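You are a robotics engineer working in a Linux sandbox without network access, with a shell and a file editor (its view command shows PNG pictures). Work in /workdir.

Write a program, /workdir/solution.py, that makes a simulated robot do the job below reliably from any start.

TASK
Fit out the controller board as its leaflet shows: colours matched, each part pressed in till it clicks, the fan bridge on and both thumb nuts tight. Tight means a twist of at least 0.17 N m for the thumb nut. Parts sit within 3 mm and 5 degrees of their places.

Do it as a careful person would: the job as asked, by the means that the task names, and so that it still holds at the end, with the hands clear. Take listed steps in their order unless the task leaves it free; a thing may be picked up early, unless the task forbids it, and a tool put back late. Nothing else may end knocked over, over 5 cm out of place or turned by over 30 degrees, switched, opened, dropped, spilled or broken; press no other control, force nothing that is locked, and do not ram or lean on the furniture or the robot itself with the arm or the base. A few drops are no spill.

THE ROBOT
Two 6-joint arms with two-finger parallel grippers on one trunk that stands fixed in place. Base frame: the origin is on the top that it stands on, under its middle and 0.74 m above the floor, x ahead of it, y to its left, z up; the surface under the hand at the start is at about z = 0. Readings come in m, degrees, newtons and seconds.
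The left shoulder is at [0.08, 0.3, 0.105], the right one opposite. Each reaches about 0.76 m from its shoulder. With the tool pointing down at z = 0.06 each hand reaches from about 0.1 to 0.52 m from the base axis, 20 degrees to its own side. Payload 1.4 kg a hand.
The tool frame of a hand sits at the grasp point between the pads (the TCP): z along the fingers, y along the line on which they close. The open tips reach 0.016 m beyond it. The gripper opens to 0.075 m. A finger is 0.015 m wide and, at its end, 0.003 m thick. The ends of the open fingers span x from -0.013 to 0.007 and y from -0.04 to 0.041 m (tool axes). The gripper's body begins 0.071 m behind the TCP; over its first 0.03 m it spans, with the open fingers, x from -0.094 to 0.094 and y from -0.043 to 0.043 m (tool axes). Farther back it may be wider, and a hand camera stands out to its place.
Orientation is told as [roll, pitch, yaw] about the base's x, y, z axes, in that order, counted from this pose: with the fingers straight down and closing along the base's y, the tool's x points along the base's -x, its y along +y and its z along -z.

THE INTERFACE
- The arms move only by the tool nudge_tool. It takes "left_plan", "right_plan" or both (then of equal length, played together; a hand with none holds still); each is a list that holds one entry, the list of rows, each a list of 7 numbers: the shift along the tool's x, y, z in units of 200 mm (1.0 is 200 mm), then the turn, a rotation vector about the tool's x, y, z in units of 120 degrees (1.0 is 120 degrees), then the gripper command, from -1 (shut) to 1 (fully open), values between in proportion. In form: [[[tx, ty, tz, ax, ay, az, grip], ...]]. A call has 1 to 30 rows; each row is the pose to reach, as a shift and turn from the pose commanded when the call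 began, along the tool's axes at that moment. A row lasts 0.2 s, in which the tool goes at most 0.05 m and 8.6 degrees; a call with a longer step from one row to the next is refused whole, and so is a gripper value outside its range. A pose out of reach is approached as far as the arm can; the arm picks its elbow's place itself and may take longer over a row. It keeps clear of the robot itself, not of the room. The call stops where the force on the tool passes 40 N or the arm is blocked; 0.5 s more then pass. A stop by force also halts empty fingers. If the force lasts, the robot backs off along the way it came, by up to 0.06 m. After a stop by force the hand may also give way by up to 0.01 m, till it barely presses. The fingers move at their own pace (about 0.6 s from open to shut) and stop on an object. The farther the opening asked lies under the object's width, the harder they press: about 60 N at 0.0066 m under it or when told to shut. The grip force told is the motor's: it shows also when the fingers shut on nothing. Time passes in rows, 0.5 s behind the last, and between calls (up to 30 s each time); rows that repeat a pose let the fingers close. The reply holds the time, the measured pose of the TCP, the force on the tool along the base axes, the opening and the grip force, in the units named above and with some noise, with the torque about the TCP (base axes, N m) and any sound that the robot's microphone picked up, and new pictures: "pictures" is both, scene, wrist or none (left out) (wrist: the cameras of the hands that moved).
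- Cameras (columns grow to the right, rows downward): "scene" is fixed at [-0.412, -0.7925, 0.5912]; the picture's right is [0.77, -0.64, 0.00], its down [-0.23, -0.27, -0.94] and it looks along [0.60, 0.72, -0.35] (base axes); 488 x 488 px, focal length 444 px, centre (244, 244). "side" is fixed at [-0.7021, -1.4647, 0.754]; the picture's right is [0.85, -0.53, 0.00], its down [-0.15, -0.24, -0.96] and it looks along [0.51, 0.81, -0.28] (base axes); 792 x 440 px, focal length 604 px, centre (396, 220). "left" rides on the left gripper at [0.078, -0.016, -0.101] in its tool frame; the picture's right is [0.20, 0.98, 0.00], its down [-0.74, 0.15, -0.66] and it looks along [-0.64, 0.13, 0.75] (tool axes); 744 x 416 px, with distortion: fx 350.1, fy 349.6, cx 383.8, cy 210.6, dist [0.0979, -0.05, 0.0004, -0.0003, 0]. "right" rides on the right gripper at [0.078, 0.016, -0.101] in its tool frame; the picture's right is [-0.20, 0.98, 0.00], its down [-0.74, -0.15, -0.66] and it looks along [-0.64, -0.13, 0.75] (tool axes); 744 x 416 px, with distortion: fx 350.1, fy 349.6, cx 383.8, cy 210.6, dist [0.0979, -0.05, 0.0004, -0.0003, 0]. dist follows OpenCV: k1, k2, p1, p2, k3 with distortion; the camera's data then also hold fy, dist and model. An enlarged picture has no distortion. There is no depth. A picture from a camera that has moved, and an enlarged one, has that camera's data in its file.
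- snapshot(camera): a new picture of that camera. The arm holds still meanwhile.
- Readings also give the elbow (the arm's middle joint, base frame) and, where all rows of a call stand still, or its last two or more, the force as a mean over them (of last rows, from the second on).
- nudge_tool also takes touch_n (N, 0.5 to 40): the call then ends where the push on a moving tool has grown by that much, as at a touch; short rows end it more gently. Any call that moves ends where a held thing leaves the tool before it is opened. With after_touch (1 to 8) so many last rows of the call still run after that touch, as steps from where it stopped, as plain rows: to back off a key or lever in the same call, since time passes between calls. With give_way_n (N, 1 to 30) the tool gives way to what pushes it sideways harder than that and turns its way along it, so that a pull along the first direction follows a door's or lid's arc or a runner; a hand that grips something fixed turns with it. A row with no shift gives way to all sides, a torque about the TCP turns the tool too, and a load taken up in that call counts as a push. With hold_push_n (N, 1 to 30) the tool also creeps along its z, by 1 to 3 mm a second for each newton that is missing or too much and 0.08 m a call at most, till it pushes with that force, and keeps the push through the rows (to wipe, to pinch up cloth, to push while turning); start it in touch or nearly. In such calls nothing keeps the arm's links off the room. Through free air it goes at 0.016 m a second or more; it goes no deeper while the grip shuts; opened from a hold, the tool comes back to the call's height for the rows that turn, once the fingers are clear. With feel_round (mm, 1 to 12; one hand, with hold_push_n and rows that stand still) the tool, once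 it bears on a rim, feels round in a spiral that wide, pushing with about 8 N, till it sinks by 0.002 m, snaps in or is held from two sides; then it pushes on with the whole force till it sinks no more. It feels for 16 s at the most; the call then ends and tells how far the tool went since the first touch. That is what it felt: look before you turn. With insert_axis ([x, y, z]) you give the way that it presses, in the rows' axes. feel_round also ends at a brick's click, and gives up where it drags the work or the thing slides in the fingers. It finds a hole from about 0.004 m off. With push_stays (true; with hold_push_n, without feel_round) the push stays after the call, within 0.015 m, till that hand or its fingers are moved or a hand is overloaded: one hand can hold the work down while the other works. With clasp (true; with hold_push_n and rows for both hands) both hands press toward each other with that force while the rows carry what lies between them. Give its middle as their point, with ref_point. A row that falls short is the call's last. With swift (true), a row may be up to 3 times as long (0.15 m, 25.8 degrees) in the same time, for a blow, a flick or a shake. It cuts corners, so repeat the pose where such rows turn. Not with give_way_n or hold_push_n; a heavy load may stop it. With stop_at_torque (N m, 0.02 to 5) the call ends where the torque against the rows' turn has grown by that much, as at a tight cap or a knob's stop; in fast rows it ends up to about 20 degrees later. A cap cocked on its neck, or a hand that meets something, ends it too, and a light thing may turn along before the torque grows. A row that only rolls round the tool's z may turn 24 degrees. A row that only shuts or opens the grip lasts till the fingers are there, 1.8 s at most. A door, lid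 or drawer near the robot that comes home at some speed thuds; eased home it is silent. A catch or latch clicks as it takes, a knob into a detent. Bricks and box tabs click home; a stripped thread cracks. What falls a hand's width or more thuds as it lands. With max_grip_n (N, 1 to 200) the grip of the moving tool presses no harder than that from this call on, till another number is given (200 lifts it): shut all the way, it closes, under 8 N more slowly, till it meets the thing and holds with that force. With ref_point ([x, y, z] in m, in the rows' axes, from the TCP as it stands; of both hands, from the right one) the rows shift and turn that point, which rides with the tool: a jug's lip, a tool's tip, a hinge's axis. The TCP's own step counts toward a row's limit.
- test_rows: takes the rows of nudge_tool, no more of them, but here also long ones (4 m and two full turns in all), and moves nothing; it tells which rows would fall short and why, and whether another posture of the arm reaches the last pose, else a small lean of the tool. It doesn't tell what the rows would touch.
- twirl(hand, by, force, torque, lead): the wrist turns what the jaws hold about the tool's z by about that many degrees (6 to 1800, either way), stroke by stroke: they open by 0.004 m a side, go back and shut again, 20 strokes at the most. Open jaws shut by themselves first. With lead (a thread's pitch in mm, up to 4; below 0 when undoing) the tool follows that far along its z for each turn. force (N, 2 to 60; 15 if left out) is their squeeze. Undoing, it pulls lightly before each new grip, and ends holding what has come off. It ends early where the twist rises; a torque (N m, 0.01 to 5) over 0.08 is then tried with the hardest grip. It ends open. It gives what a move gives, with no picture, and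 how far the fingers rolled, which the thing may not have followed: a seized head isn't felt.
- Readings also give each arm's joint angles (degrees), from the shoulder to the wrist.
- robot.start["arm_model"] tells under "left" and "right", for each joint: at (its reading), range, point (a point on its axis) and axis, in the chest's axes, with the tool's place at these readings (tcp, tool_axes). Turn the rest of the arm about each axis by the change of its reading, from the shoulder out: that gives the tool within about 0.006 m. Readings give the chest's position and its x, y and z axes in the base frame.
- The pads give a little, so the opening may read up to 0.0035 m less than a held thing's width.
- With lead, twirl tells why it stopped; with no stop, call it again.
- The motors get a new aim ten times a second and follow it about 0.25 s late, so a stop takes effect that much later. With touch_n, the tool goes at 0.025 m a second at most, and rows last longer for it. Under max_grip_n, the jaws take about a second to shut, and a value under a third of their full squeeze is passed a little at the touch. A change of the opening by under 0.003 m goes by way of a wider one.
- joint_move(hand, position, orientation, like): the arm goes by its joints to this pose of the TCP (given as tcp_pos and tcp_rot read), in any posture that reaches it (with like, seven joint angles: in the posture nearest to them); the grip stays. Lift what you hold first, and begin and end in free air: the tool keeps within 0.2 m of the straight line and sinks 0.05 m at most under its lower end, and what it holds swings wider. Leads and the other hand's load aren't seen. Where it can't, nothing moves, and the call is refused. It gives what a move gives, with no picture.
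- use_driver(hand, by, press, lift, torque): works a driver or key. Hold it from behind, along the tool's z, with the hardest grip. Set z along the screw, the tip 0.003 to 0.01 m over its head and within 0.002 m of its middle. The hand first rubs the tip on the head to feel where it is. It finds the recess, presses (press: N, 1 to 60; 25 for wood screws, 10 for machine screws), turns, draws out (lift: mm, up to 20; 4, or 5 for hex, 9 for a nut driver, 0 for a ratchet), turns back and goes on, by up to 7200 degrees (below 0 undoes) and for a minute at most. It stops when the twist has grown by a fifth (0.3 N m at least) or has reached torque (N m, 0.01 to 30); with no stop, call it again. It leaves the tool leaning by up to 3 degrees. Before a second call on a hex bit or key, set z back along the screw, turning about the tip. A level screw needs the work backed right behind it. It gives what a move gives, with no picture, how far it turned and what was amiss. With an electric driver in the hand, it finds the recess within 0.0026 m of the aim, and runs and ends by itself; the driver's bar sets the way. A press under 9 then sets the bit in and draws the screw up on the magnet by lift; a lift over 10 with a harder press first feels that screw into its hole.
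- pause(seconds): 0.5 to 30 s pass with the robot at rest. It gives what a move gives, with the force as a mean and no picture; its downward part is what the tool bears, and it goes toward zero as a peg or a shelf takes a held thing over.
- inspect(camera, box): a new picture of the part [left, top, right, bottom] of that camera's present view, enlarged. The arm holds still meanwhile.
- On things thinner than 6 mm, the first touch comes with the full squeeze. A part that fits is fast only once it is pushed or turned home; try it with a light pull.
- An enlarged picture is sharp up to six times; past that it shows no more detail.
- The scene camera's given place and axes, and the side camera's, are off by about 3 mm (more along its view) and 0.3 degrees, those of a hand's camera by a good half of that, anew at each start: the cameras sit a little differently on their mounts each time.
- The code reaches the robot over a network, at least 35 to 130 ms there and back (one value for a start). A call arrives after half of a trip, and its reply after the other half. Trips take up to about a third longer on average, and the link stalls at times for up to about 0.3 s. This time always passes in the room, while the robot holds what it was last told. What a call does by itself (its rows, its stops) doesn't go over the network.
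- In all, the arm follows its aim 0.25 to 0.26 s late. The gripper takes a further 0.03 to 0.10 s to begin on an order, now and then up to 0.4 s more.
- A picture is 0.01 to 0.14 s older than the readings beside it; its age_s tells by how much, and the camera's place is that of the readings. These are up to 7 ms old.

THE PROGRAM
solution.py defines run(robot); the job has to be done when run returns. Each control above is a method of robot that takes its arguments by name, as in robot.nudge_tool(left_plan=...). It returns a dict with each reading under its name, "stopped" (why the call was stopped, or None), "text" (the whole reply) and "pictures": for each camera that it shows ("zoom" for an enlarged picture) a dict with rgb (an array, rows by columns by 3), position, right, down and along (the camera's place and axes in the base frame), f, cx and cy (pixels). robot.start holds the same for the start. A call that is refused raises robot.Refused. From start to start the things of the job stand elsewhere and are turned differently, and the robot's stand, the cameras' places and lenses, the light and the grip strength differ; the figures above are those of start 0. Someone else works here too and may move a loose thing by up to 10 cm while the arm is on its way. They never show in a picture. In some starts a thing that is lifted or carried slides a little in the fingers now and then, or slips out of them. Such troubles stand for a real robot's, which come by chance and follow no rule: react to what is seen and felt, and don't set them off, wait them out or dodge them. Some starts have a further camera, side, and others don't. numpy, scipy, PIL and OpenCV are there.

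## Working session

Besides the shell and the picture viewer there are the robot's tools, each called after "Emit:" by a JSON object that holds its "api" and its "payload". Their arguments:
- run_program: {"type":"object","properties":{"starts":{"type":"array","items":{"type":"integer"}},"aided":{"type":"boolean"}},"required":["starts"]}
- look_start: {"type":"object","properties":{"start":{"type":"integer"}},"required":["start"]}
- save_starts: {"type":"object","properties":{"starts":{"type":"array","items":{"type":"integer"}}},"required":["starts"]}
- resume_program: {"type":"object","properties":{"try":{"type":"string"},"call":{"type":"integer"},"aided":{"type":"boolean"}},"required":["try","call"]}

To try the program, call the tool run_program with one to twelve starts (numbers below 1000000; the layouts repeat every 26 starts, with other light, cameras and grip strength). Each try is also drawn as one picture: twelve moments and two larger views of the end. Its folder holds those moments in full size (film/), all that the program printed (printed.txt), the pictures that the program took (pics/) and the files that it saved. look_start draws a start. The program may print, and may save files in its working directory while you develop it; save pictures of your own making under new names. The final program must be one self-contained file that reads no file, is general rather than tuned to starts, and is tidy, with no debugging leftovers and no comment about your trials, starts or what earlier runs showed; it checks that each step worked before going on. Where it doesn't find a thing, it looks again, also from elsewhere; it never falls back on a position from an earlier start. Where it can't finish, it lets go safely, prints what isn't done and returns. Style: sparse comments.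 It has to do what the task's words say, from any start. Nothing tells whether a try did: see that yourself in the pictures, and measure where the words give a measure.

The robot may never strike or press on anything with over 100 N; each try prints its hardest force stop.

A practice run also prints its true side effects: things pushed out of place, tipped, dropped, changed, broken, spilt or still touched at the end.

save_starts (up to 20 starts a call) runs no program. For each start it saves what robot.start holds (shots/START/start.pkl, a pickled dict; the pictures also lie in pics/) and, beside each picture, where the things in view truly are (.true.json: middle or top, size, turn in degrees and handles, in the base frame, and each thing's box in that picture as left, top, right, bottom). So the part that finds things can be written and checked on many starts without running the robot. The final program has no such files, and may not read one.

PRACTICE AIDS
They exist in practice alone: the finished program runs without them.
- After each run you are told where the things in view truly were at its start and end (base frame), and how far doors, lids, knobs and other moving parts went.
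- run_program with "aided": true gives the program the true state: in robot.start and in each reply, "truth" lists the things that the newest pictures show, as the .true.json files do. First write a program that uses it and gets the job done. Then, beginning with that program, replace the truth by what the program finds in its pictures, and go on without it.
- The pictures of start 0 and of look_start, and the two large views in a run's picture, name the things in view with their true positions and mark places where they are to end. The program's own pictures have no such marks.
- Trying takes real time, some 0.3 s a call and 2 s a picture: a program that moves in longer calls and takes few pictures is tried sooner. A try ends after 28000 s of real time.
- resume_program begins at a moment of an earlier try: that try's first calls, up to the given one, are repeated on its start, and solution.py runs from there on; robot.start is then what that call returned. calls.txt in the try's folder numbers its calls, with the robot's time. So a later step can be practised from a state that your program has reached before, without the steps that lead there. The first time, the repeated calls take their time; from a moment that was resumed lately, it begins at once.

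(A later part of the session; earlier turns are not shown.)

Emit:
{"api": "run_program", "payload": {"starts": [130,131,132,133,135,137]}}

```text
start 130: the program ran to its end; ended at 1513 s after 636 calls; force stops 0; side effects: none; picture: runs/045_start130/film.png
truly, at the start (base frame, m): fan bridge middle [0.482, -0.095, 0.007], turned -80.0 degrees; red driver module middle [0.343, 0.108, 0.011], turned 56.0 degrees; red heat sink middle [0.132, -0.008, 0.009], turned 78.0 degrees; blue driver module middle [0.181, -0.225, 0.011], turned 56.0 degrees; blue heat sink middle [0.113, 0.11, 0.009], turned -151.0 degrees; yellow driver module middle [0.498, 0.196, 0.011], turned 128.0 degrees; yellow heat sink middle [0.438, 0.126, 0.009], turned 13.0 degrees; purple driver module middle [0.261, 0.064, 0.011], turned 99.0 degrees; purple heat sink middle [0.192, 0.105, 0.009], turned 91.0 degrees; terminal block middle [0.127, -0.086, 0.011], turned -100.0 degrees; terminal block middle [0.229, 0.006, 0.011], turned 126.0 degrees; terminal block middle [0.168, -0.109, 0.011], turned -132.0 degrees; terminal block middle [0.236, -0.247, 0.011], turned -32.0 degrees; processor module middle [0.439, 0.197, 0.01], turned 89.0 degrees; relay middle [0.401, -0.292, 0.016], turned 31.0 degrees; red fuse middle [0.302, -0.242, 0.005], turned 179.0 degrees
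truly, at the end (base frame, m): fan bridge middle [0.367, -0.099, 0.057], turned 90.0 degrees; red driver module middle [0.367, -0.031, 0.023], turned -90.0 degrees; red heat sink middle [0.372, -0.031, 0.039], turned 90.0 degrees; blue driver module middle [0.367, -0.077, 0.023], turned -90.0 degrees; yellow driver module middle [0.367, -0.123, 0.023], turned -90.0 degrees; yellow heat sink middle [0.372, -0.123, 0.039], turned -90.0 degrees; purple driver module middle [0.367, -0.169, 0.023], turned -90.0 degrees; purple heat sink middle [0.372, -0.169, 0.039], turned 90.0 degrees; terminal block middle [0.271, -0.077, 0.023], turned -91.0 degrees; terminal block middle [0.271, -0.031, 0.023], turned -90.0 degrees; terminal block middle [0.271, -0.123, 0.023], turned -90.0 degrees; terminal block middle [0.271, -0.169, 0.023], turned -90.0 degrees; processor module middle [0.315, -0.034, 0.022], turned -90.0 degrees; relay middle [0.315, -0.096, 0.028], turned -90.0 degrees; red fuse middle [0.315, -0.138, 0.026], turned 90.0 degrees; blue fuse middle [0.315, -0.166, 0.026], turned -90.0 degrees

start 131: the program ran to its end; ended at 1475 s after 619 calls; force stops 0; side effects: none; picture: runs/045_start131/film.png
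truly, at the start (base frame, m): fan bridge middle [0.428, -0.075, 0.007], turned -88.0 degrees; red driver module middle [0.235, 0.098, 0.011], turned 141.0 degrees; red heat sink middle [0.479, 0.092, 0.009], turned 81.0 degrees; blue driver module middle [0.197, -0.044, 0.011], turned -85.0 degrees; blue heat sink middle [0.483, 0.15, 0.009], turned 48.0 degrees; yellow driver module middle [0.491, -0.099, 0.011], turned 59.0 degrees; yellow heat sink middle [0.502, 0.198, 0.009], turned 2.0 degrees; purple driver module middle [0.188, -0.11, 0.011], turned -30.0 degrees; purple heat sink middle [0.418, 0.174, 0.009], turned 151.0 degrees; terminal block middle [0.153, -0.353, 0.011], turned -175.0 degrees; terminal block middle [0.381, -0.298, 0.011], turned 80.0 degrees; processor module middle [0.495, -0.004, 0.01], turned -118.0 degrees; relay middle [0.5, -0.314, 0.016], turned 90.0 degrees; red fuse middle [0.612, -0.357, 0.015], turned -109.0 degrees; blue fuse middle [0.209, -0.387, 0.015], turned -167.0 degrees; yellow fuse middle [0.217, -0.163, 0.015], turned 174.0 degrees
truly, at the end (base frame, m): fan bridge middle [0.367, -0.099, 0.057], turned -90.0 degrees; red driver module middle [0.367, -0.031, 0.023], turned -90.0 degrees; red heat sink middle [0.372, -0.031, 0.039], turned 90.0 degrees; blue driver module middle [0.367, -0.077, 0.023], turned -90.0 degrees; yellow driver module middle [0.367, -0.123, 0.023], turned -90.0 degrees; purple driver module middle [0.367, -0.169, 0.023], turned -90.0 degrees; terminal block middle [0.271, -0.123, 0.023], turned -90.0 degrees; terminal block middle [0.271, -0.169, 0.023], turned -90.0 degrees; terminal block middle [0.271, -0.031, 0.023], turned -90.0 degrees; terminal block middle [0.271, -0.077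, 0.023], turned -89.0 degrees; processor module middle [0.315, -0.034, 0.022], turned -90.0 degrees; relay middle [0.315, -0.096, 0.028], turned -90.0 degrees; red fuse middle [0.315, -0.138, 0.026], turned -90.0 degrees; blue fuse middle [0.315, -0.167, 0.026], turned -90.0 degrees; yellow fuse middle [0.315, -0.194, 0.026], turned 90.0 degrees; thumb nut middle [0.367, 0.002, 0.06], turned 94.0 degrees

start 132: the program ran to its end; ended at 1381 s after 565 calls; force stops 0; side effects: none; picture: runs/045_start132/film.png
truly, at the start (base frame, m): fan bridge middle [0.466, -0.027, 0.007], turned -89.0 degrees; red driver module middle [0.175, -0.002, 0.011], turned -17.0 degrees; red heat sink middle [0.413, 0.105, 0.009], turned -54.0 degrees; blue driver module middle [0.212, 0.091, 0.011], turned -121.0 degrees; blue heat sink middle [0.349, 0.121, 0.009], turned 37.0 degrees; yellow driver module middle [0.204, -0.061, 0.011], turned -26.0 degrees; yellow heat sink middle [0.312, 0.09, 0.009], turned -166.0 degrees; purple driver module middle [0.387, 0.175, 0.011], turned -99.0 degrees; purple heat sink middle [0.154, -0.112, 0.009], turned -73.0 degrees; terminal block middle [0.413, -0.179, 0.011], turned -69.0 degrees; terminal block middle [0.107, -0.12, 0.011], turned 111.0 degrees; terminal block middle [0.398, -0.288, 0.011], turned 37.0 degrees; processor module middle [0.41, 0.049, 0.01], turned -103.0 degrees; relay middle [0.447, 0.175, 0.016], turned -144.0 degrees; red fuse middle [0.221, -0.379, 0.015], turned -113.0 degrees; blue fuse middle [0.284, -0.277, 0.015], turned -13.0 degrees
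truly, at the end (base frame, m): fan bridge middle [0.367, -0.099, 0.057], turned -90.0 degrees; red driver module middle [0.367, -0.031, 0.023], turned -90.0 degrees; red heat sink middle [0.372, -0.031, 0.039], turned -90.0 degrees; blue driver module middle [0.367, -0.077, 0.023], turned -90.0 degrees; blue heat sink middle [0.372, -0.077, 0.039], turned 90.0 degrees; yellow driver module middle [0.367, -0.123, 0.023], turned -90.0 degrees; yellow heat sink middle [0.372, -0.123, 0.039], turned -90.0 degrees; purple driver module middle [0.367, -0.169, 0.023], turned -90.0 degrees; purple heat sink middle [0.372, -0.169, 0.039], turned -90.0 degrees; terminal block middle [0.271, -0.077, 0.023], turned -90.0 degrees; terminal block middle [0.271, -0.123, 0.023], turned -89.0 degrees; terminal block middle [0.271, -0.031, 0.023], turned -90.0 degrees; terminal block middle [0.271, -0.169, 0.023], turned -90.0 degrees; processor module middle [0.315, -0.034, 0.022], turned -90.0 degrees; relay middle [0.315, -0.096, 0.028], turned -90.0 degrees; red fuse middle [0.315, -0.138, 0.027], turned -90.0 degrees

start 133: the program ran to its end; ended at 1496 s after 620 calls; force stops 0; side effects: none; picture: runs/045_start133/film.png
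truly, at the start (base frame, m): fan bridge middle [0.432, -0.077, 0.007], turned -97.0 degrees; red driver module middle [0.503, 0.047, 0.011], turned 175.0 degrees; blue driver module middle [0.221, 0.006, 0.011], turned -159.0 degrees; blue heat sink middle [0.389, 0.161, 0.009], turned 130.0 degrees; yellow driver module middle [0.255, 0.082, 0.011], turned 50.0 degrees; yellow heat sink middle [0.225, -0.105, 0.009], turned 46.0 degrees; purple driver module middle [0.164, 0.02, 0.011], turned 43.0 degrees; purple heat sink middle [0.168, -0.036, 0.009], turned -23.0 degrees; terminal block middle [0.153, -0.249, 0.011], turned 175.0 degrees; terminal block middle [0.21, -0.188, 0.011], turned 133.0 degrees; terminal block middle [0.375, -0.406, 0.011], turned -144.0 degrees; terminal block middle [0.233, -0.274, 0.011], turned -85.0 degrees; processor module middle [0.475, 0.123, 0.01], turned 136.0 degrees; relay middle [0.465, -0.357, 0.016], turned 85.0 degrees; red fuse middle [0.357, -0.278, 0.015], turned 68.0 degrees; blue fuse middle [0.301, -0.271, 0.015], turned 171.0 degrees
truly, at the end (base frame, m): fan bridge middle [0.367, -0.099, 0.057], turned -90.0 degrees; red driver module middle [0.367, -0.031, 0.023], turned -90.0 degrees; blue driver module middle [0.367, -0.077, 0.023], turned -90.0 degrees; yellow heat sink middle [0.372, -0.123, 0.039], turned -90.0 degrees; purple driver module middle [0.367, -0.169, 0.023], turned -90.0 degrees; purple heat sink middle [0.372, -0.169, 0.039], turned -90.0 degrees; terminal block middle [0.271, -0.077, 0.023], turned -90.0 degrees; terminal block middle [0.271, -0.031, 0.023], turned -90.0 degrees; terminal block middle [0.271, -0.169, 0.023], turned -90.0 degrees; terminal block middle [0.271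, -0.123, 0.023], turned -90.0 degrees; processor module middle [0.315, -0.034, 0.022], turned -90.0 degrees; relay middle [0.315, -0.096, 0.028], turned -90.0 degrees; red fuse middle [0.315, -0.138, 0.026], turned 90.0 degrees; blue fuse middle [0.315, -0.166, 0.026], turned 90.0 degrees; yellow fuse middle [0.315, -0.194, 0.026], turned 90.0 degrees; thumb nut middle [0.367, 0.002, 0.06], turned -90.0 degrees

start 135: the program ran to its end; ended at 3064 s after 1305 calls; force stops 0; side effects: none; picture: runs/045_start135/film.png
truly, at the start (base frame, m): fan bridge middle [0.473, 0.132, 0.007], turned -75.0 degrees; red driver module middle [0.371, 0.283, 0.011], turned -158.0 degrees; red heat sink middle [0.506, 0.313, 0.009], turned 105.0 degrees; blue driver module middle [0.309, -0.078, 0.011], turned -59.0 degrees; blue heat sink middle [0.294, 0.401, 0.009], turned -99.0 degrees; yellow driver module middle [0.18, 0.333, 0.011], turned 89.0 degrees; yellow heat sink middle [0.29, 0.267, 0.009], turned -28.0 degrees; purple driver module middle [0.153, 0.048, 0.011], turned 53.0 degrees; purple heat sink middle [0.149, 0.258, 0.009], turned 123.0 degrees; terminal block middle [0.402, -0.06, 0.011], turned 157.0 degrees; terminal block middle [0.564, -0.159, 0.011], turned -121.0 degrees; terminal block middle [0.21, 0.077, 0.011], turned -19.0 degrees; terminal block middle [0.217, -0.01, 0.011], turned 57.0 degrees; processor module middle [0.458, -0.124, 0.01], turned -155.0 degrees; relay middle [0.45, 0.386, 0.016], turned -47.0 degrees; red fuse middle [0.174, -0.032, 0.015], turned -33.0 degrees
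truly, at the end (base frame, m): fan bridge middle [0.366, 0.101, 0.057], turned -90.0 degrees; red driver module middle [0.273, 0.524, 0.012], turned 47.0 degrees; red heat sink middle [0.265, 0.51, 0.012], turned -39.0 degrees; blue driver module middle [0.367, 0.123, 0.023], turned -90.0 degrees; blue heat sink middle [0.372, 0.123, 0.039], turned -90.0 degrees; yellow driver module middle [0.367, 0.077, 0.023], turned -90.0 degrees; purple driver module middle [0.367, 0.031, 0.023], turned -90.0 degrees; purple heat sink middle [0.372, 0.031, 0.039], turned 90.0 degrees; terminal block middle [0.271, 0.077, 0.023], turned -90.0 degrees; terminal block middle [0.271, 0.031, 0.023], turned -90.0 degrees; terminal block middle [0.271, 0.169, 0.023], turned -90.0 degrees; terminal block middle [0.271, 0.123, 0.023], turned -90.0 degrees; processor module middle [0.315, 0.166, 0.022], turned -90.0 degrees; relay middle [0.315, 0.104, 0.028], turned -90.0 degrees; red fuse middle [0.315, 0.062, 0.026], turned 90.0 degrees; blue fuse middle [0.315, 0.034, 0.026], turned -90.0 degrees
Not done: red driver module (it came out of its seat).
Not done: red heat sink (it is not where it was).

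start 137: the program ran to its end; ended at 1661 s after 700 calls; force stops 0; side effects: none; picture: runs/045_start137/film.png
truly, at the start (base frame, m): fan bridge middle [0.448, 0.1, 0.007], turned -90.0 degrees; red driver module middle [0.135, 0.374, 0.011], turned 27.0 degrees; red heat sink middle [0.264, 0.29, 0.009], turned 16.0 degrees; blue driver module middle [0.507, 0.254, 0.011], turned 132.0 degrees; blue heat sink middle [0.415, 0.345, 0.009], turned 78.0 degrees; yellow driver module middle [0.516, 0.081, 0.011], turned -2.0 degrees; yellow heat sink middle [0.287, 0.246, 0.009], turned 46.0 degrees; purple driver module middle [0.17, 0.287, 0.011], turned 163.0 degrees; purple heat sink middle [0.508, 0.191, 0.009], turned -21.0 degrees; terminal block middle [0.501, -0.076, 0.011], turned -166.0 degrees; terminal block middle [0.371, -0.055, 0.011], turned 64.0 degrees; terminal block middle [0.14, 0.062, 0.011], turned 113.0 degrees; terminal block middle [0.435, -0.069, 0.011], turned -81.0 degrees; processor module middle [0.445, 0.268, 0.01], turned -1.0 degrees; relay middle [0.498, -0.02, 0.016], turned -174.0 degrees; red fuse middle [0.181, -0.155, 0.015], turned -16.0 degrees
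truly, at the end (base frame, m): fan bridge middle [0.367, 0.101, 0.057], turned -90.0 degrees; red driver module middle [0.367, 0.169, 0.023], turned -90.0 degrees; red heat sink middle [0.372, 0.169, 0.039], turned 90.0 degrees; blue driver module middle [0.367, 0.123, 0.023], turned -90.0 degrees; blue heat sink middle [0.372, 0.123, 0.039], turned 90.0 degrees; yellow driver module middle [0.367, 0.077, 0.023], turned -90.0 degrees; yellow heat sink middle [0.372, 0.077, 0.039], turned 90.0 degrees; purple driver module middle [0.367, 0.031, 0.023], turned -90.0 degrees; purple heat sink middle [0.372, 0.031, 0.039], turned -90.0 degrees; terminal block middle [0.271, 0.031, 0.023], turned -90.0 degrees; terminal block middle [0.271, 0.123, 0.023], turned -90.0 degrees; terminal block middle [0.271, 0.169, 0.023], turned -90.0 degrees; terminal block middle [0.271, 0.077, 0.023], turned -90.0 degrees; processor module middle [0.315, 0.166, 0.022], turned -90.0 degrees; relay middle [0.315, 0.104, 0.028], turned -90.0 degrees; red fuse middle [0.315, 0.062, 0.026], turned -91.0 degrees
```

```bash
cd /workdir; ls runs/045_start135 | head; wc -l runs/045_start135/calls.txt; head -5 runs/045_start135/calls.txt | cut -c1-300; ls runs/045_start135/pics | wc -l; cat src/k_job.py
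```

```text
calls.txt
film
film.png
pics
printed.txt
solution.py
1305 runs/045_start135/calls.txt
1 0.8 s joint_move
2 2.4 s nudge_tool
3 3.1 s joint_move
4 4.7 s nudge_tool
5 7.7 s nudge_tool
630


# ---------------------------------------------------------------- fitting the parts

HELD = (0.0012, 0.0005, 0.0012, 0.01, 0.035, 0.015)
SLID = (0.0012, 0.0005, 0.003, 0.01, 0.12, 0.015)
SIGHT_BIAS = 0.0007
HOPS = np.array([[0, 0], [1.7, 0], [-1.7, 0], [0, 1.4], [0, -1.4]]) * MM
ARM_FLEX = 0.19 * MM
TIGHT = 0.31


class Hold:
    """A part in a hand, with its pose in the tool's frame."""

    def __init__(self, arm, part, grasp, pose):
        self.arm, self.part, self.grasp, self.pose, self.width = arm, part, grasp, pose, grasp.width

    @property
    def place(self):
        return self.arm.pose @ self.pose

    def kept(self):
        return self.arm.gap > self.width - 0.005

    def joints_for(self, place):
        joints = self.arm.joints_for(place @ inv(self.pose))
        if joints[2] < 23 * DEG or (joints < JOINT_RANGE[0]).any() or (joints > JOINT_RANGE[1]).any():
            raise Failed("its place is out of reach")
        return joints


class Job(Bench):
    def __init__(self, robot):
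        super().__init__(robot)
        self.hold, self.troubles = None, {}

    def choose(self, part, seat):
        """The cheapest next move for the part that keeps the robot clear of itself."""
        ground = self.ground(part)
        for _ in range(3):
            for move in ground.plan(self.arms, part.kind, part.pose, self.board @ seat.pose, part.banned):
                arm, tools = move.arm, shifted(np.array([move.source, move.target]) @ move.grasp.tool, -0.003 * X)
                self.call_up(arm)
                arm.opening = move.grasp.opening
                ends = zip(arm.joints_for(shifted(tools, Z * HOVER)), arm.joints_for(tools))
                if all(body_clearance(arm, joints[None], arm.opening) > ROOMY
                       or arm.allows(ground.route(arm, arm.joints, above, arm.opening) + [joints])
                       for above, joints in ends):
                    return move
                part.banned.add((arm, move.grasp.key))
                dev("  refused", arm.side, move.grasp.key, round(move.cost, 1))  #dev
        raise Failed("there is no way to grasp it")

    def approach(self, part, seat):
        """Hovers over the part until its place and the plan for it hold; gives the move."""
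        cramped = widened(self.clutter, 18)[map_cells(part.middle)] > TALL
        present = part.perched or part.merit > 0.6 and upright(part.pose) and not cramped or self.look_over(part)
        for _ in range(4):
            if not present:
                self.parts.remove(part)
                self.refuted.append((part.kind, part.middle))
                self.search(part.kind, part.pose)
                raise Failed("it is not where it was")
            move = self.choose(part, seat)
            dev("plan", part.kind.name, move.arm.side, move.grasp.key, "final", move.final, "cost", round(move.cost, 1))  #dev
            arm, part.pose = move.arm, move.source
            with self.trying(part, move):
                self.travel(arm, self.above(part, move))
            if not self.examine(arm, part, follow=not upright(part.pose)):
                part.banned.add((arm, move.grasp.key))
                present = self.look_over(part, [arm.pose @ arm.first_shot.mount])
                continue
            change = step_between(move.source, part.pose)
            near = np.linalg.norm(change[:3]) < 0.006 and np.linalg.norm(change[3:]) < 12 * DEG
            if near and self.ground(part).costs(arm, part.pose @ move.grasp.tool, arm.opening) < move.cost + 3:
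                return move
        raise Failed("its place stays unclear")

    @staticmethod
    def above(part, move):
        tool = part.pose @ move.grasp.tool
        return move.arm.joints_for(shifted(tool, Z * headroom(part.kind, part.pose, tool)), 10 * DEG)

    @contextlib.contextmanager
    def trying(self, part, move):
        """Rules a grasp out if it goes wrong."""
        try:
            yield
        except (Failed, Halted):
            part.banned.add((move.arm, move.grasp.key))
            raise

    def pick(self, part, move):
        arm, grasp = move.arm, move.grasp
        tool, above = part.pose @ grasp.tool, self.above(part, move)
        with self.trying(part, move):
            miss = arm.home_in([above] + arm.line(arm.pose_at(above), shifted(tool, Z * 0.003)), arm.joints_for(tool))
            if np.linalg.norm((miss + 0.7 * MM * Z) * [0.85, 0.85, 1]) > 0.0037:
                raise Failed("the fingers met something")
            arm.grip(0)
            dev("picked", miss / MM, "gap", arm.gap, "w", grasp.width)  #dev
            if not grasp.width - 0.004 < arm.gap < grasp.opening - SLACK + 0.002:
                raise Failed("the grasp missed")
        shift = (arm.pose[:3, 3] - tool[:3, 3]) @ tool[:3, :3] * [1, 0, 1]
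        if grasp.key.skew and arm.gap + MM < (grasp.width + grasp.opening - SLACK) / 2:
            grasp = pinch_on(part.kind, *grasp.key._replace(skew=0)[1:])
        self.hold = Hold(arm, part, grasp, shifted(inv(grasp.tool), -shift))
        arm.play(arm.line(tool, shifted(tool, Z * HOVER)))

    def release(self):
        """Lets go where the hand is and draws it up."""
        arm, hold, self.hold = self.working, self.hold, None
        lift = headroom(hold.part.kind, hold.place, arm.pose) if hold else 1.5 * HOVER
        if arm.opening == 0:
            arm.play([arm.joints], pace=0.05)
            arm.grip(min(arm.gap + 0.008, WIDE_OPEN))
        with contextlib.suppress(Halted):
            arm.play(arm.line(arm.pose, shifted(arm.pose, Z * lift)))

    def carry(self, place):
        hold = self.hold
        self.travel(hold.arm, hold.joints_for(place), hold)
        if not hold.kept():
            raise Failed("it slipped out")

    def sight(self):
        """Corrects the held part's pose by a picture; gives the board's pose as that picture shows it."""
        hold = self.hold
        arm, kind = hold.arm, hold.part.kind
        middle = apply(hold.place, kind.shape.centre * [1, 1, 0.5])
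        shot = arm.snapshot() if kind is BRIDGE else arm.zoom(middle, kind.shape.radius + 0.016)
        view, tool, gripper = shot.view(), shot.tool(), shot.gripper(hold.width)

        others, guess, pivot = gripper + self.bodies(hold.part), tool @ hold.pose, apply(tool, [0, 0, 0.01])
        axes = lever(guess[:3, 3] - pivot) @ np.kron(np.eye(2), tool[:3, :3])
        fit = Fit([view], kind.shape, guess, HELD, others, SPANS, axes)
        if fit.quality < 0.55:
            slides = [stepped(guess, axes @ [0, 0, slide * MM, 0, turn * DEG, 0])
                      for turn in (-14, 0, 14) for slide in (0, 4, 8)]
            rival = max((Fit([view], kind.shape, guess, SLID, others, SPANS, axes, start) for start in slides),
                        key=lambda fit: fit.quality)
            dev("  rival", round(fit.quality, 2), round(rival.quality, 2))  #dev
            fit = rival if rival.quality > 1.5 * fit.quality + 0.05 else fit
        host = Fit([view], self.assembly, self.board, NUDGED, gripper + [(kind.shape, fit.pose)], SPANS)
        dev_sight(self, shot, view, tool, hold.pose, fit, host)  #dev
        hold.pose = inv(tool) @ fit.pose
        return shifted(host.pose, SIGHT_BIAS * unit(middle - view.pose[:3, 3])) if host.count > 40 else self.board

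    def set_down(self, place):
        hold = self.hold
        plain = upright(hold.part.pose) and not hold.grasp.key.skew
        self.carry(shifted(place, Z * 0.008))
        if not hold.grasp.key.skew:
            self.sight()
        joints = hold.joints_for(place)
        hold.arm.play(hold.arm.settling(joints, 0.5) + [hold.arm.pushing(joints, -2 * Z)] * 2)
        rest = place @ inv(hold.grasp.landing) @ hold.grasp.rest
        self.parts[self.parts.index(hold.part)] = Part(hold.part.kind, rest, hold.part.merit * plain)
        self.release()

    def put_back(self):
        """Sets the held part down on the nearest clear spot."""
        hold = self.hold
        ground, kind = self.ground(hold.part), hold.part.kind
        spots, detours = ground.clearings(kind, hold.place, hold.place, 24)
        places = spots @ hold.grasp.landing
        costs = ground.landing_costs(hold.arm, kind, places, inv(hold.pose), hold.grasp.opening) + detours
        self.set_down(places.reshape(-1, 4, 4)[costs.argmin()] if np.isfinite(costs).any() else hold.part.pose)

    def enter(self, place, depth, attempt):
        """Lowers the held part into its place with a small circling."""
        hold = self.hold
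        swing = (2.0 if attempt else 1.5) * MM
        twist = 0.7 * MM * min(attempt, 2) / max(hold.part.kind.shape.radius, 0.04)
        heights = np.r_[np.linspace(depth + 1.5 * MM, depth - 2.5 * MM, 12), np.linspace(depth - 3.5 * MM, -2 * MM, 4)]
        shares = np.r_[np.ones(12), np.linspace(1, 0, 4)]
        steps = [share * np.array([swing * np.cos(2.4 * k), swing * np.sin(2.4 * k), 0, 0, 0, twist * np.sin(k)])
                 + [0, 0, height, 0, 0, 0] for k, (height, share) in enumerate(zip(heights, shares))]
        hold.arm.play(hold.arm.settling(hold.joints_for(shifted(place, Z * (depth + 2.5 * MM))))[:-1]
                      + [hold.joints_for(stepped(place, step)) for step in steps])
        dev("entered", step_between(place, hold.place) / POSE_UNITS, hold.arm.reply[hold.arm.side + "_ft_force"], "snap" in hold.arm.reply["text"])  #dev

    def press(self, place, depth, clicks):
        """Pushes the held part down, harder and harder while it is in its socket; tells whether it clicked."""
        arm = self.hold.arm
        joints = arm.joints
        with contextlib.suppress(Halted):
            for force in (9, 19, 25, 32):
                if arm.clicks > clicks:
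                    break
                arm.play([arm.pushing(joints, -Z * force)] * 2)
                dev("  press", force, step_between(place, self.hold.place)[:3] / MM, arm.reply[arm.side + "_ft_force"], [l for l in arm.reply["text"].split("\n") if "heard" in l])  #dev
                off = (self.hold.place - place)[:3, 3]
                if force < 15 and np.linalg.norm(off[:2]) > 5 * MM or off[2] > depth - (force - 3) * ARM_FLEX:
                    break
        return arm.clicks > clicks

    def lies_home(self, seat, turn):
        """Tells by a picture whether the held part is down all over."""
        arm = self.hold.arm
        arm.play([arm.pushing(arm.joints, -2 * Z)] * 2)
        place, corners = self.sight() @ seat.pose @ turn, seat.kind.shape.corners
        dev("  home", step_between(place, self.hold.place) / POSE_UNITS)  #dev
        return np.abs(apply(self.hold.place, corners) - apply(place, corners)).max() < 0.0038

    def roll(self, tool, middle):
        """Joint angles along the free clockwise roll of the tool round the upright line through the middle."""
        hold = self.hold
        turns = np.array([frame(rot(Z * turn * DEG)) for turn in range(240, -241, -5)])
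        tools = shifted(turns @ shifted(tool, -middle), middle)
        free = np.flatnonzero(self.ground(hold.part).costs(hold.arm, tools, hold.width + SLACK, 0.002) < 6)
        if not len(free):
            raise Failed("there is no room to turn it")
        runs = np.split(free, np.flatnonzero(np.diff(free) > 1) + 1)
        return list(hold.arm.joints_for(tools[min(runs, key=lambda run: np.abs(run - 48).min())]))

    def catch_thread(self):
        """Gives the held nut its first turn under a light push; tells by a light pull whether it holds."""
        arm = self.hold.arm
        arm.play([arm.pushing(arm.joints, -4 * Z)] * 2)
        roll = self.roll(arm.pose, self.hold.place[:3, 3])
        stroke = [arm.joints] + [joints for joints in roll if joints[5] > arm.joints[5]]
        arm.play([arm.pushing(joints, -3 * Z) for joints in stroke[:25]])
        low, joints = arm.pose[2, 3], arm.joints
        arm.play([arm.pushing(joints, 5.5 * Z)] * 3)
        dev("  pull", len(stroke), (arm.pose[2, 3] - low) / MM)  #dev
        caught = arm.pose[2, 3] - low < 0.0033
        if caught:
            arm.play([joints])
        return caught

    def tighten(self):
        """Runs the nut down stroke by stroke, then twists it until the wrist feels it tight."""
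        arm, width = self.hold.arm, self.hold.width
        middle = np.r_[self.hold.place[:2, 3], self.board[2, 3] + (STANDOFF + 2.4 + 6.5 + 16) * MM]
        tool = frame(rot(Z * (yaw_of(arm.pose) + np.pi)) @ DOWN, middle) @ frame(place=0.002 * X)
        stroke, idle, snug, firm = self.roll(tool, middle), [0.08], 0, 0
        for _ in range(830 // max(len(stroke) - 1, 6)):
            arm.play([arm.joints])
            arm.grip(width + 0.008)
            arm.home_in([joints for joints in stroke[:0:-3] if joints[5] < arm.joints[5]], stroke[0])
            arm.grip(0)
            if not self.hold.kept():
                raise Failed("the nut is gone")
            ahead = stroke[1:]
            while ahead:
                rows, ahead = (ahead[:1] * 3, ahead[1:]) if snug else (ahead[:24], ahead[24:])
                try:
                    arm.play(rows, **({} if snug else {"stop_at_torque": 0.22}))
                except Halted:
                    snug = 8
                    dev("  stop", arm.reply["stopped"][:60], (arm.pose[:3, 3] - middle) / MM)  #dev
                    break
                dev("  twist", len(rows), arm.twist, np.median(idle), (arm.pose[:3, 3] - middle) / MM)  #dev
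                twist = arm.twist - np.median(idle)
                firm = firm + 1 if twist > 0.7 * TIGHT else 0
                if twist > TIGHT or firm > 2:
                    return
                if twist > 0.1:
                    snug = 3
                else:
                    snug = max(snug - 1, 0)
                    idle.append(arm.twist)
        raise Failed("the nut does not get tight")

    def insert(self, seat, target):
        hold, turn = self.hold, inv(self.board @ seat.pose) @ target
        dev_drop(self, seat, target)  #dev
        for attempt, hop in enumerate(HOPS):
            self.carry(shifted(target, Z * (seat.depth + (0.018 if seat.kind in HEAT_SINKS else 0.005))))
            across = unit(hold.arm.pose[:3, 1] * [1, 1, 0])
            place = shifted(self.sight() @ seat.pose @ turn, hop @ [cross(across, Z), across])
            clicks = hold.arm.clicks
            self.enter(place, seat.depth, attempt)
            if seat.kind is NUT:
                done = self.catch_thread()
            elif seat.kind is BRIDGE:
                done = self.lies_home(seat, turn)
            else:
                done = self.press(place, seat.depth, clicks)
            if not hold.kept():
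                raise Failed("it slipped out")
            if done:
                break
            hold.arm.play(hold.arm.line(hold.arm.pose, shifted(hold.arm.pose, Z * (seat.depth + 0.004))))
        else:
            raise Failed("it does not go in")
        try:
            if seat.kind is NUT:
                self.tighten()
        finally:
            self.parts.remove(hold.part)
            self.filled[seat] = seat.pose @ turn
            self.reassemble()
            self.release()

    def reach_over(self, grasps, place):
        """Brings a hand over the best of these grasps on a fitted part; gives the arm and the tool's pose."""
        tools = place @ np.array([grasp.tool for grasp in grasps])
        openings = np.array([grasp.opening for grasp in grasps])
        ground, options = self.ground(), []
        for arm in self.arms:
            efforts = 0.1 * np.abs(arm.joints_for(tools) - arm.joints).max(1) + (arm is not self.working)
            costs = ground.costs(arm, shifted(tools, 0.002 * Z), openings) + efforts
            options += [(cost + grasp.cost, arm, grasp) for cost, grasp in zip(costs, grasps)]
        cost, arm, grasp = min(options, key=lambda option: option[0])
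        if cost > 10:
            raise Failed("there is no room to press it")
        self.call_up(arm)
        arm.opening, tool = grasp.opening, place @ grasp.tool
        self.travel(arm, arm.joints_for(shifted(tool, Z * 1.4 * HOVER), 10 * DEG), settle=False)
        return arm, tool

    def press_again(self, seat):
        """Presses on a fitted part, gripping its sides if another covers it; tells whether it clicked."""
        covered = any(other.needs is seat for other in self.filled)
        arm, tool = self.reach_over(upright_grasps(seat.kind) if covered else pokes(seat.kind), self.board @ seat.pose)
        clicks = arm.clicks
        try:
            arm.home_in(arm.line(shifted(tool, Z * 1.4 * HOVER), shifted(tool, Z * 0.003)), arm.joints_for(tool))
            if covered:
                arm.grip(0)
            joints = arm.joints
            for force in (8,) if seat.kind in HEAT_SINKS else (8, 15, 23):
                if arm.clicks == clicks:
                    arm.play([arm.pushing(joints, -Z * force)] * 2)
            dev("AGAIN", seat.kind.name, arm.side, arm.clicks > clicks)  #dev
        finally:
            self.release()
        return arm.clicks > clicks

    def secure(self):
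        """Presses home again what may have come loose where a catch let go; tells whether all then stayed quiet."""
        for _ in range(6):
            pops = {tuple((pop.spot[:2] / 0.03).round()): pop for arm in self.arms for pop in arm.pops}
            for arm in self.arms:
                arm.pops.clear()
            if pops:
                self.check_seats()
            for spot, explained in pops.values():
                distances = {seat: np.linalg.norm((apply(self.board, seat.pose[:3, 3]) - spot)[:2])
                             for seat in PART_SEATS if seat in self.filled}
                for seat in sorted(distances, key=lambda seat: distances[seat] > 0.016):
                    if distances[seat] < (0.016 if explained else 0.055):
                        with contextlib.suppress(Failed, Halted):
                            explained |= self.press_again(seat)
        return not any(arm.pops for arm in self.arms)

    def recover(self):
        """Leaves the hand empty and clear; sets down a part that hangs by its top, and finds one that fell."""
        hold = self.hold
        if hold and not hold.kept() and hold.arm.gap > NARROW:
            hold.width, hold.pose = hold.arm.gap, shifted(hold.pose, 0.008 * Z)
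        for _ in range(2):
            if self.hold and self.hold.kept():
                with contextlib.suppress(Failed, Halted):
                    self.put_back()
        lost = self.hold and (self.hold.part.kind, self.hold.place)
        if lost:
            self.parts.remove(self.hold.part)
        if self.working and (lost or self.working.pose[2, 3] < 0.07):
            with contextlib.suppress(Halted):
                self.release()
        if lost:
            self.search(*lost)

    def fill(self, seat):
        """Gets a part into the seat; gives None, or why that did not work."""
        if seat.needs not in (None, *self.filled):
            return f"the {seat.needs.kind.name} is missing"
        sweeps, trouble = 0, "it was not found"
        for _ in range(10):
            loose = [part for part in self.parts if part.kind is seat.kind]
            try:
                if loose:
                    part = min(loose, key=lambda part: (len(part.banned), part.middle @ self.board[:3, 0]))
                    move = self.approach(part, seat)
                    self.pick(part, move)
                    if move.final:
                        return self.insert(seat, move.target)
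                    self.set_down(move.target)
                elif sweeps < 2:
                    sweeps += 1
                    if sweeps == 1 or not self.search_board(seat.kind):
                        self.take_stock(self.sweep(), 0.45 * sweeps)
            except (Failed, Halted) as error:
                dev("TROUBLE", seat.kind.name, repr(error))  #dev
                trouble = str(error)
                self.recover()
                if seat in self.filled:
                    break
        return trouble

    def fill_all(self, seats):
        """Fills the seats in their order, coming back to those that are left empty or that a part has left."""
        tries = dict.fromkeys(seats, 0)
        while waiting := [seat for seat in seats if seat not in self.filled and tries[seat] < 4]:
            seat = min(waiting, key=lambda seat: tries[seat] > 1)
            dev_checkpoint(self, SEATS.index(seat))  #dev
            self.troubles[seat] = self.fill(seat)
            tries[seat] += 2 if self.troubles[seat] else 1
            if not self.secure():
                self.troubles[seat] = "it or a neighbour keeps springing out of its catch"
            if waiting == [seat] and seat in PART_SEATS:
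                self.check_seats()


def run(robot):
    job = Job(robot)
    try:
        job.prepare()
    except (Failed, Halted) as error:
        print(f"Nothing is fitted: {error}.")
        return
    job.fill_all(PART_SEATS)
    job.fill_all(TOP_SEATS)
    for seat, trouble in job.troubles.items():
        if trouble or seat not in job.filled:
            print(f"Not done: {seat.kind.name} ({trouble or 'it came out of its seat'}).")
    with contextlib.suppress(Halted):
        job.park()
```

View /workdir/runs/045_start135/film.png

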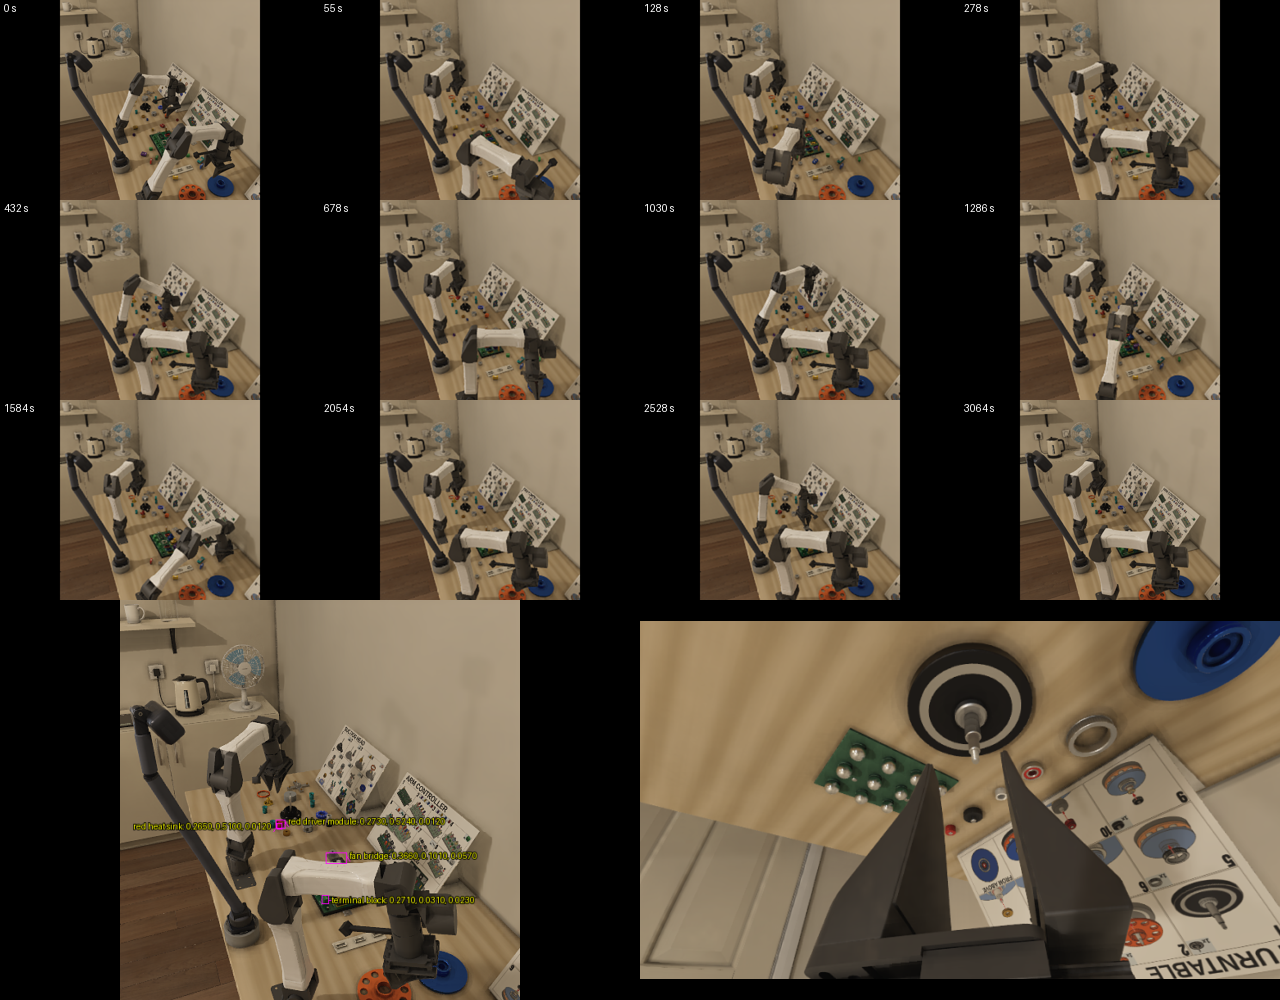

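```bash
cd /workdir && cat src/j_look.py; ls runs/045_start135/pics | head -8; cat runs/045_start135/pics/$(ls runs/045_start135/pics | grep json | sed -n 30p)
```

```text
# ---------------------------------------------------------------- keeping track of the bench

PARKED = (-40, -10, 90, 85, 90, 0)
SURVEY = ([(turn, 0, 90, 85, 130, -100) for turn in (-20, 15, 50, 80)]
          + [(turn, 0, 90, 85, 50, 100) for turn in (30, 0, -30, -60)])
NUDGED = (0.003, 0.003, 0.0015, 0.004, 0.004, 0.01)
LATCHED = (0.0005, 0.0005, 0.0005, 0.02, 0.02, 0.02)


class Seat:
    """A place on the board for a kind of part, and how deep its socket is, given in mm."""

    def __init__(self, kind, x, y, z=0.0, depth=RIM, needs=None):
        self.kind, self.pose, self.depth, self.needs = kind, frame(place=np.array([x, y, z]) * MM), depth * MM, needs


DRIVER_SEATS = [Seat(kind, x, 44) for kind, x in zip(DRIVERS, COLUMNS)]
PART_SEATS = [
    *DRIVER_SEATS,
    *(Seat(kind, x, 49, 17.9, 3.9, below) for kind, x, below in zip(HEAT_SINKS, COLUMNS, DRIVER_SEATS)),
    *(Seat(TERMINAL, x, -52) for x in COLUMNS),
    Seat(RELAY, -4, -8), Seat(PROCESSOR, -66, -8),
    *(Seat(kind, x, -8) for kind, x in zip(FUSES, FUSE_COLUMNS)),
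]
BRIDGE_SEAT = Seat(BRIDGE, 0, 44, STANDOFF, STUD)
TOP_SEATS = [BRIDGE_SEAT, *(Seat(NUT, x, y, STANDOFF + STUD - 2.3, 2.3, BRIDGE_SEAT) for x, y in STUD_PLACES)]


class Failed(Exception):
    """A step did not work out."""


class Part:
    """A loose part, on the table or perched on the board, with the grasps that have failed on it there."""

    def __init__(self, kind, pose, merit=0.0, perched=False):
        self.kind, self.pose, self.merit, self.perched = kind, pose, merit, perched
        self.banned = set()

    @property
    def middle(self):
        return apply(self.pose, self.kind.shape.centre)


class Bench:
    """Knows where the board, the parts and everything else stand, and moves the arms among them."""

    def __init__(self, robot):
        self.arms = [Arm(robot, side) for side in ("left", "right")]
        self.parts, self.filled, self.refuted, self.assembly = [], {}, [], BOARD.shape
        self.clutter = np.zeros(MAP.shape[:2], np.float32)
        self.calibration = self.working = None

    @property
    def board(self):
        return self.calibration.board

    def bodies(self, without=None):
        return ([(self.assembly, self.board)] + [(ARM_FOOT, arm.foot) for arm in self.arms]
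                + [(part.kind.shape, part.pose) for part in self.parts if part is not without])

    def ground(self, without=None):
        return Ground(self.clutter, self.bodies(without))

    def fitted(self, without=None):
        return [(seat.kind.shape, self.board @ pose) for seat, pose in self.filled.items() if seat is not without]

    def reassemble(self):
        """Counts the fitted parts as one with the board."""
        pieces = [piece.placed(pose) for seat, pose in self.filled.items() for piece in seat.kind.shape.pieces]
        self.assembly = Shape(BOARD.shape.pieces + pieces, 2.0)

    def call_up(self, arm):
        """Parks the other arm, so that this one can work."""
        if self.working is not arm:
            self.park()
        self.working = arm

    def travel(self, arm, joints, hold=None, settle=True):
        """Moves over everything to these joint angles."""
        self.call_up(arm)
        load = apply(hold.pose, hold.part.kind.shape.skin(6)) if hold else np.zeros((0, 3))
        route = self.ground(hold and hold.part).route(arm, arm.joints, joints, max(arm.gap, arm.opening), load)
        try:
            arm.play(route + (arm.settling(joints) if settle else [joints]), pace=0.04 if hold else 0.048)
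        except Halted:
            if not hold or hold.kept():
                passed = route[:np.abs(np.array(route) - arm.joints).max(1).argmin()]
                with contextlib.suppress(Halted):
                    arm.play(passed[:-5:-1])
            raise

    def park(self):
        if self.working:
            self.travel(self.working, self.working.posture(PARKED), settle=False)
            self.working.adrift, self.working = True, None

    def sweep(self):
        """Pictures of the whole table from high above."""
        self.park()
        shots = []
        for arm in self.arms:
            arm.opening = NARROW
            for posture in SURVEY:
                with contextlib.suppress(Halted):
                    arm.play([arm.posture(posture)] * 2, pace=0.048)
                    shots.append(arm.snapshot())
            arm.play([arm.posture(PARKED)], pace=0.048)
            arm.adrift = True
        return shots

    def look_at_board(self, arm, count):
        """Pictures of the board from postures as unlike each other as can be."""
        options, _ = self.ground().outlooks(arm, self.board[:3, 3], (0.13, 0.2, 0.3))
        options = options[arm.pose_at(options)[:, 2, 3] > 0.12]
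        chosen, shots = [arm.posture(posture) for posture in SURVEY], []
        for _ in range(count if len(options) else 0):
            unlikeness = np.linalg.norm((options[:, None] - chosen) * [1, 2, 2, 1, 1, 0.5], axis=2).min(1)
            chosen.append(options[unlikeness.argmax()])
        for joints in sorted(chosen[len(SURVEY):], key=lambda joints: joints[5]):
            with contextlib.suppress(Halted):
                self.travel(arm, joints, settle=False)
                shots.append(arm.snapshot())
        return shots

    def take_stock(self, shots, trusted=0.0):
        """Finds the loose parts, but for those known with this merit, and whatever else stands on the table."""
        views = [shot.view() for shot in shots]
        wanted = [seat.kind for seat in PART_SEATS + TOP_SEATS if seat not in self.filled]
        self.parts = [part for part in self.parts if part.merit > trusted or part.perched]
        for part in self.parts:
            wanted.remove(part.kind)
        matches = survey_parts(views, wanted, self.board, self.bodies(), self.refuted)
        self.parts += [Part(match.kind, match.pose, match.merit) for match in matches]
        self.clutter = clutter_heights(views, self.bodies())
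        dev("stock", [(p.kind.name, round(float(p.merit), 2), round(float(p.pose[2, 2]), 2)) for p in self.parts if p.merit < .6 or p.pose[2, 2] < .999], len(self.parts))  #dev

    def prepare(self):
        """Finds the board, calibrates the arms on it and takes stock."""
        for arm in self.arms:
            arm.play([np.r_[arm.joints[0], arm.posture(PARKED)[1:5], arm.joints[5]]])
        for _ in range(2):
            shots = self.sweep()
            for arm in self.arms:
                arm.gains = balance([shot for shot in shots if shot.arm is arm])
                arm.mount_error += measure_mount(arm.first_shot)
                arm.grip(0.02)
                arm.mount_error += measure_mount(arm.zoom(arm.pose[:3, 3], 0.03)) * Y
            board = locate_board(shots)
            if board is not None:
                break
        else:
            raise Failed("the board was not found")
        self.calibration = Calibration(self.arms, board)
        self.calibration.take(shots)
        self.clutter = clutter_heights([shot.view() for shot in shots], self.bodies())
        closer = [shot for arm in self.arms for shot in self.look_at_board(arm, 5)]
        self.calibration.take(closer)
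        self.calibration.take(shots + closer)
        dev_calibration(self)  #dev
        self.take_stock(shots + closer)

    def examine(self, arm, part, follow=False):
        """Places the part anew by an enlarged picture, following its edges if so told; tells whether it was there."""
        kind = part.kind
        shot = arm.snapshot() if kind is BRIDGE else arm.zoom(part.middle, kind.shape.radius + 0.012)
        view, others = shot.view(), shot.gripper() + self.bodies(part)
        if follow or part.perched:
            fit = Fit([view], kind.shape, part.pose, RESTING, others, SPANS)
            dev("follow", dev_show(view, [fit], "fo"), fit.quality, step_between(part.pose, fit.pose) / POSE_UNITS)  #dev
            if fit.quality > 0.7 or part.perched:
                part.pose = above_table(kind, fit.pose, view)
                return fit.quality > 0.3
        match = recognise([view], kind, part.middle, kind.rests[:1], others)
        if not match or match.merit < 0.8 or not upright(part.pose):
            match = recognise([view], kind, part.middle, kind.rests, others, part.pose)
        dev_examine(shot, part, match, others)  #dev
        if not match or match.merit < 0.5:
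            return False
        part.pose = min(match.pose @ kind.turns, key=lambda pose: angle_between(part.pose, pose))
        part.merit = match.merit
        return True

    def overlook(self, point, distances, earlier=()):
        """Brings a camera over the point, from another side than the earlier camera poses; gives its arm."""
        ground, options = self.ground(), []
        for arm in self.arms:
            postures, costs = ground.outlooks(arm, point, distances)
            sights = unit((arm.pose_at(postures) @ arm.first_shot.mount)[:, :3, 3] - point)
            costs += 0.3 * np.abs(postures - arm.joints).max(1) + 0.5 * (arm is not self.working)
            costs += 10 * np.maximum(0.8 - sights[:, 2], 0)
            for camera in earlier:
                costs += 6 * np.maximum(0.7 - np.linalg.norm(sights - unit(camera[:3, 3] - point), axis=1), 0)
            options += zip(costs, itertools.repeat(arm), postures)
        if not options:
            raise Failed("there is no way to look at it")
        _, arm, joints = min(options, key=lambda option: option[0])
        arm.opening = NARROW
        self.travel(arm, joints, settle=False)
        return arm

    def look_over(self, part, earlier=()):
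        return self.examine(self.overlook(part.middle, (0.08, 0.13, 0.18), earlier), part)

    def board_views(self, point, radius, count):
        """Enlarged views of a ball on the board from several sides, each set right by the board's edges."""
        views = []
        for _ in range(count):
            with contextlib.suppress(Failed, Halted):
                arm = self.overlook(point, (0.02 + 2 * radius, 0.07 + 2 * radius), [view.pose for view in views])
                shot = arm.zoom(point, radius)
                view = shot.view()
                host = Fit([view], self.assembly, self.board, NUDGED, shot.gripper(), SPANS)
                view.pose = self.board @ inv(host.pose) @ view.pose
                view.shot, view.host = shot, (host.quality, host.count, step_between(self.board, host.pose) / POSE_UNITS)  #dev
                views.append(view)
        dev_views(self, views, point, radius)  #dev
        return views

    def overview(self):
        return [view for x in (-0.055, 0.055) for view in self.board_views(apply(self.board, X * x), 0.09, 2)]

    def search_table(self, kind, spot):
        views = []
        for least in (0.55, 0.5, 0.45):
            with contextlib.suppress(Failed, Halted):
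                arm = self.overlook(spot * [1, 1, 0], (0.19, 0.25), [view.pose for view in views])
                views.append(arm.snapshot().view())
                for match in survey_parts(views, [kind], self.board, self.bodies(), self.refuted):
                    dev("found again", match.middle / MM, match.merit, match.pose[2, 2])  #dev
                    if match.merit > least:
                        self.parts.append(Part(kind, match.pose, min(match.merit, 0.59)))
                        return

    def search_board(self, kind):
        """Looks for a part that lies loose on the board; tells whether there is one."""
        for spot in strays(self.overview(), kind, self.board, self.bodies()):
            views = self.board_views(spot, kind.shape.radius + 0.018, 3)
            match = views and recognise_perched(views, kind, spot, self.bodies())
            dev_perched(self, views, match, self.bodies())  #dev
            if match and match.merit > 0.45 and match.middle[2] > 0:
                self.parts.append(Part(kind, match.pose, match.merit, perched=True))
                return True
        return False

    def search(self, kind, pose):
        """Looks for a part round the place where it was last."""
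        middle = apply(pose, kind.shape.centre)
        outside = (np.abs(apply(inv(self.board), middle)) - BOARD.shape.corners.max(0))[:2].max()
        if outside > (0.005 if middle[2] < 0.02 else 0.05) or not self.search_board(kind):
            self.search_table(kind, middle)

    def check_seats(self):
        """Looks whether the fitted parts are all still in their seats, and searches for those that aren't."""
        def missing(seat, views):
            others = [(BOARD.shape, self.board)] + self.fitted(seat)
            fit = Fit(views, seat.kind.shape, self.board @ self.filled[seat], LATCHED, others, SPANS[2:])
            dev("  seat", seat.kind.name, len(views), round(fit.quality, 2), round(fit.sought))  #dev
            return fit.sought > 25 and fit.quality < 0.55

        views, strayed = self.overview(), []
        for seat in [seat for seat in PART_SEATS if seat in self.filled and missing(seat, views)]:
            middle = apply(self.board @ seat.pose, seat.kind.shape.centre)
            if missing(seat, self.board_views(middle, seat.kind.shape.radius + 0.018, 2)):
                strayed.append((seat.kind, self.board @ self.filled.pop(seat)))
        self.reassemble()
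        for kind, pose in strayed:
            self.search(kind, pose)
000_left.json
000_left.png
000_right.json
000_right.png
000_scene.json
000_scene.png
000_side.json
000_side.png
{"position": [-0.0044, -0.1448, 0.162], "right": [-0.5277, 0.8272, 0.1934], "down": [0.086, -0.1746, 0.9809], "along": [0.8451, 0.5342, 0.021], "f": 350.1, "cx": 383.8, "cy": 210.6, "fy": 349.6, "dist": [0.0979, -0.05, 0.0004, -0.0003, 0], "model": "radial", "age_s": 0.047}
```

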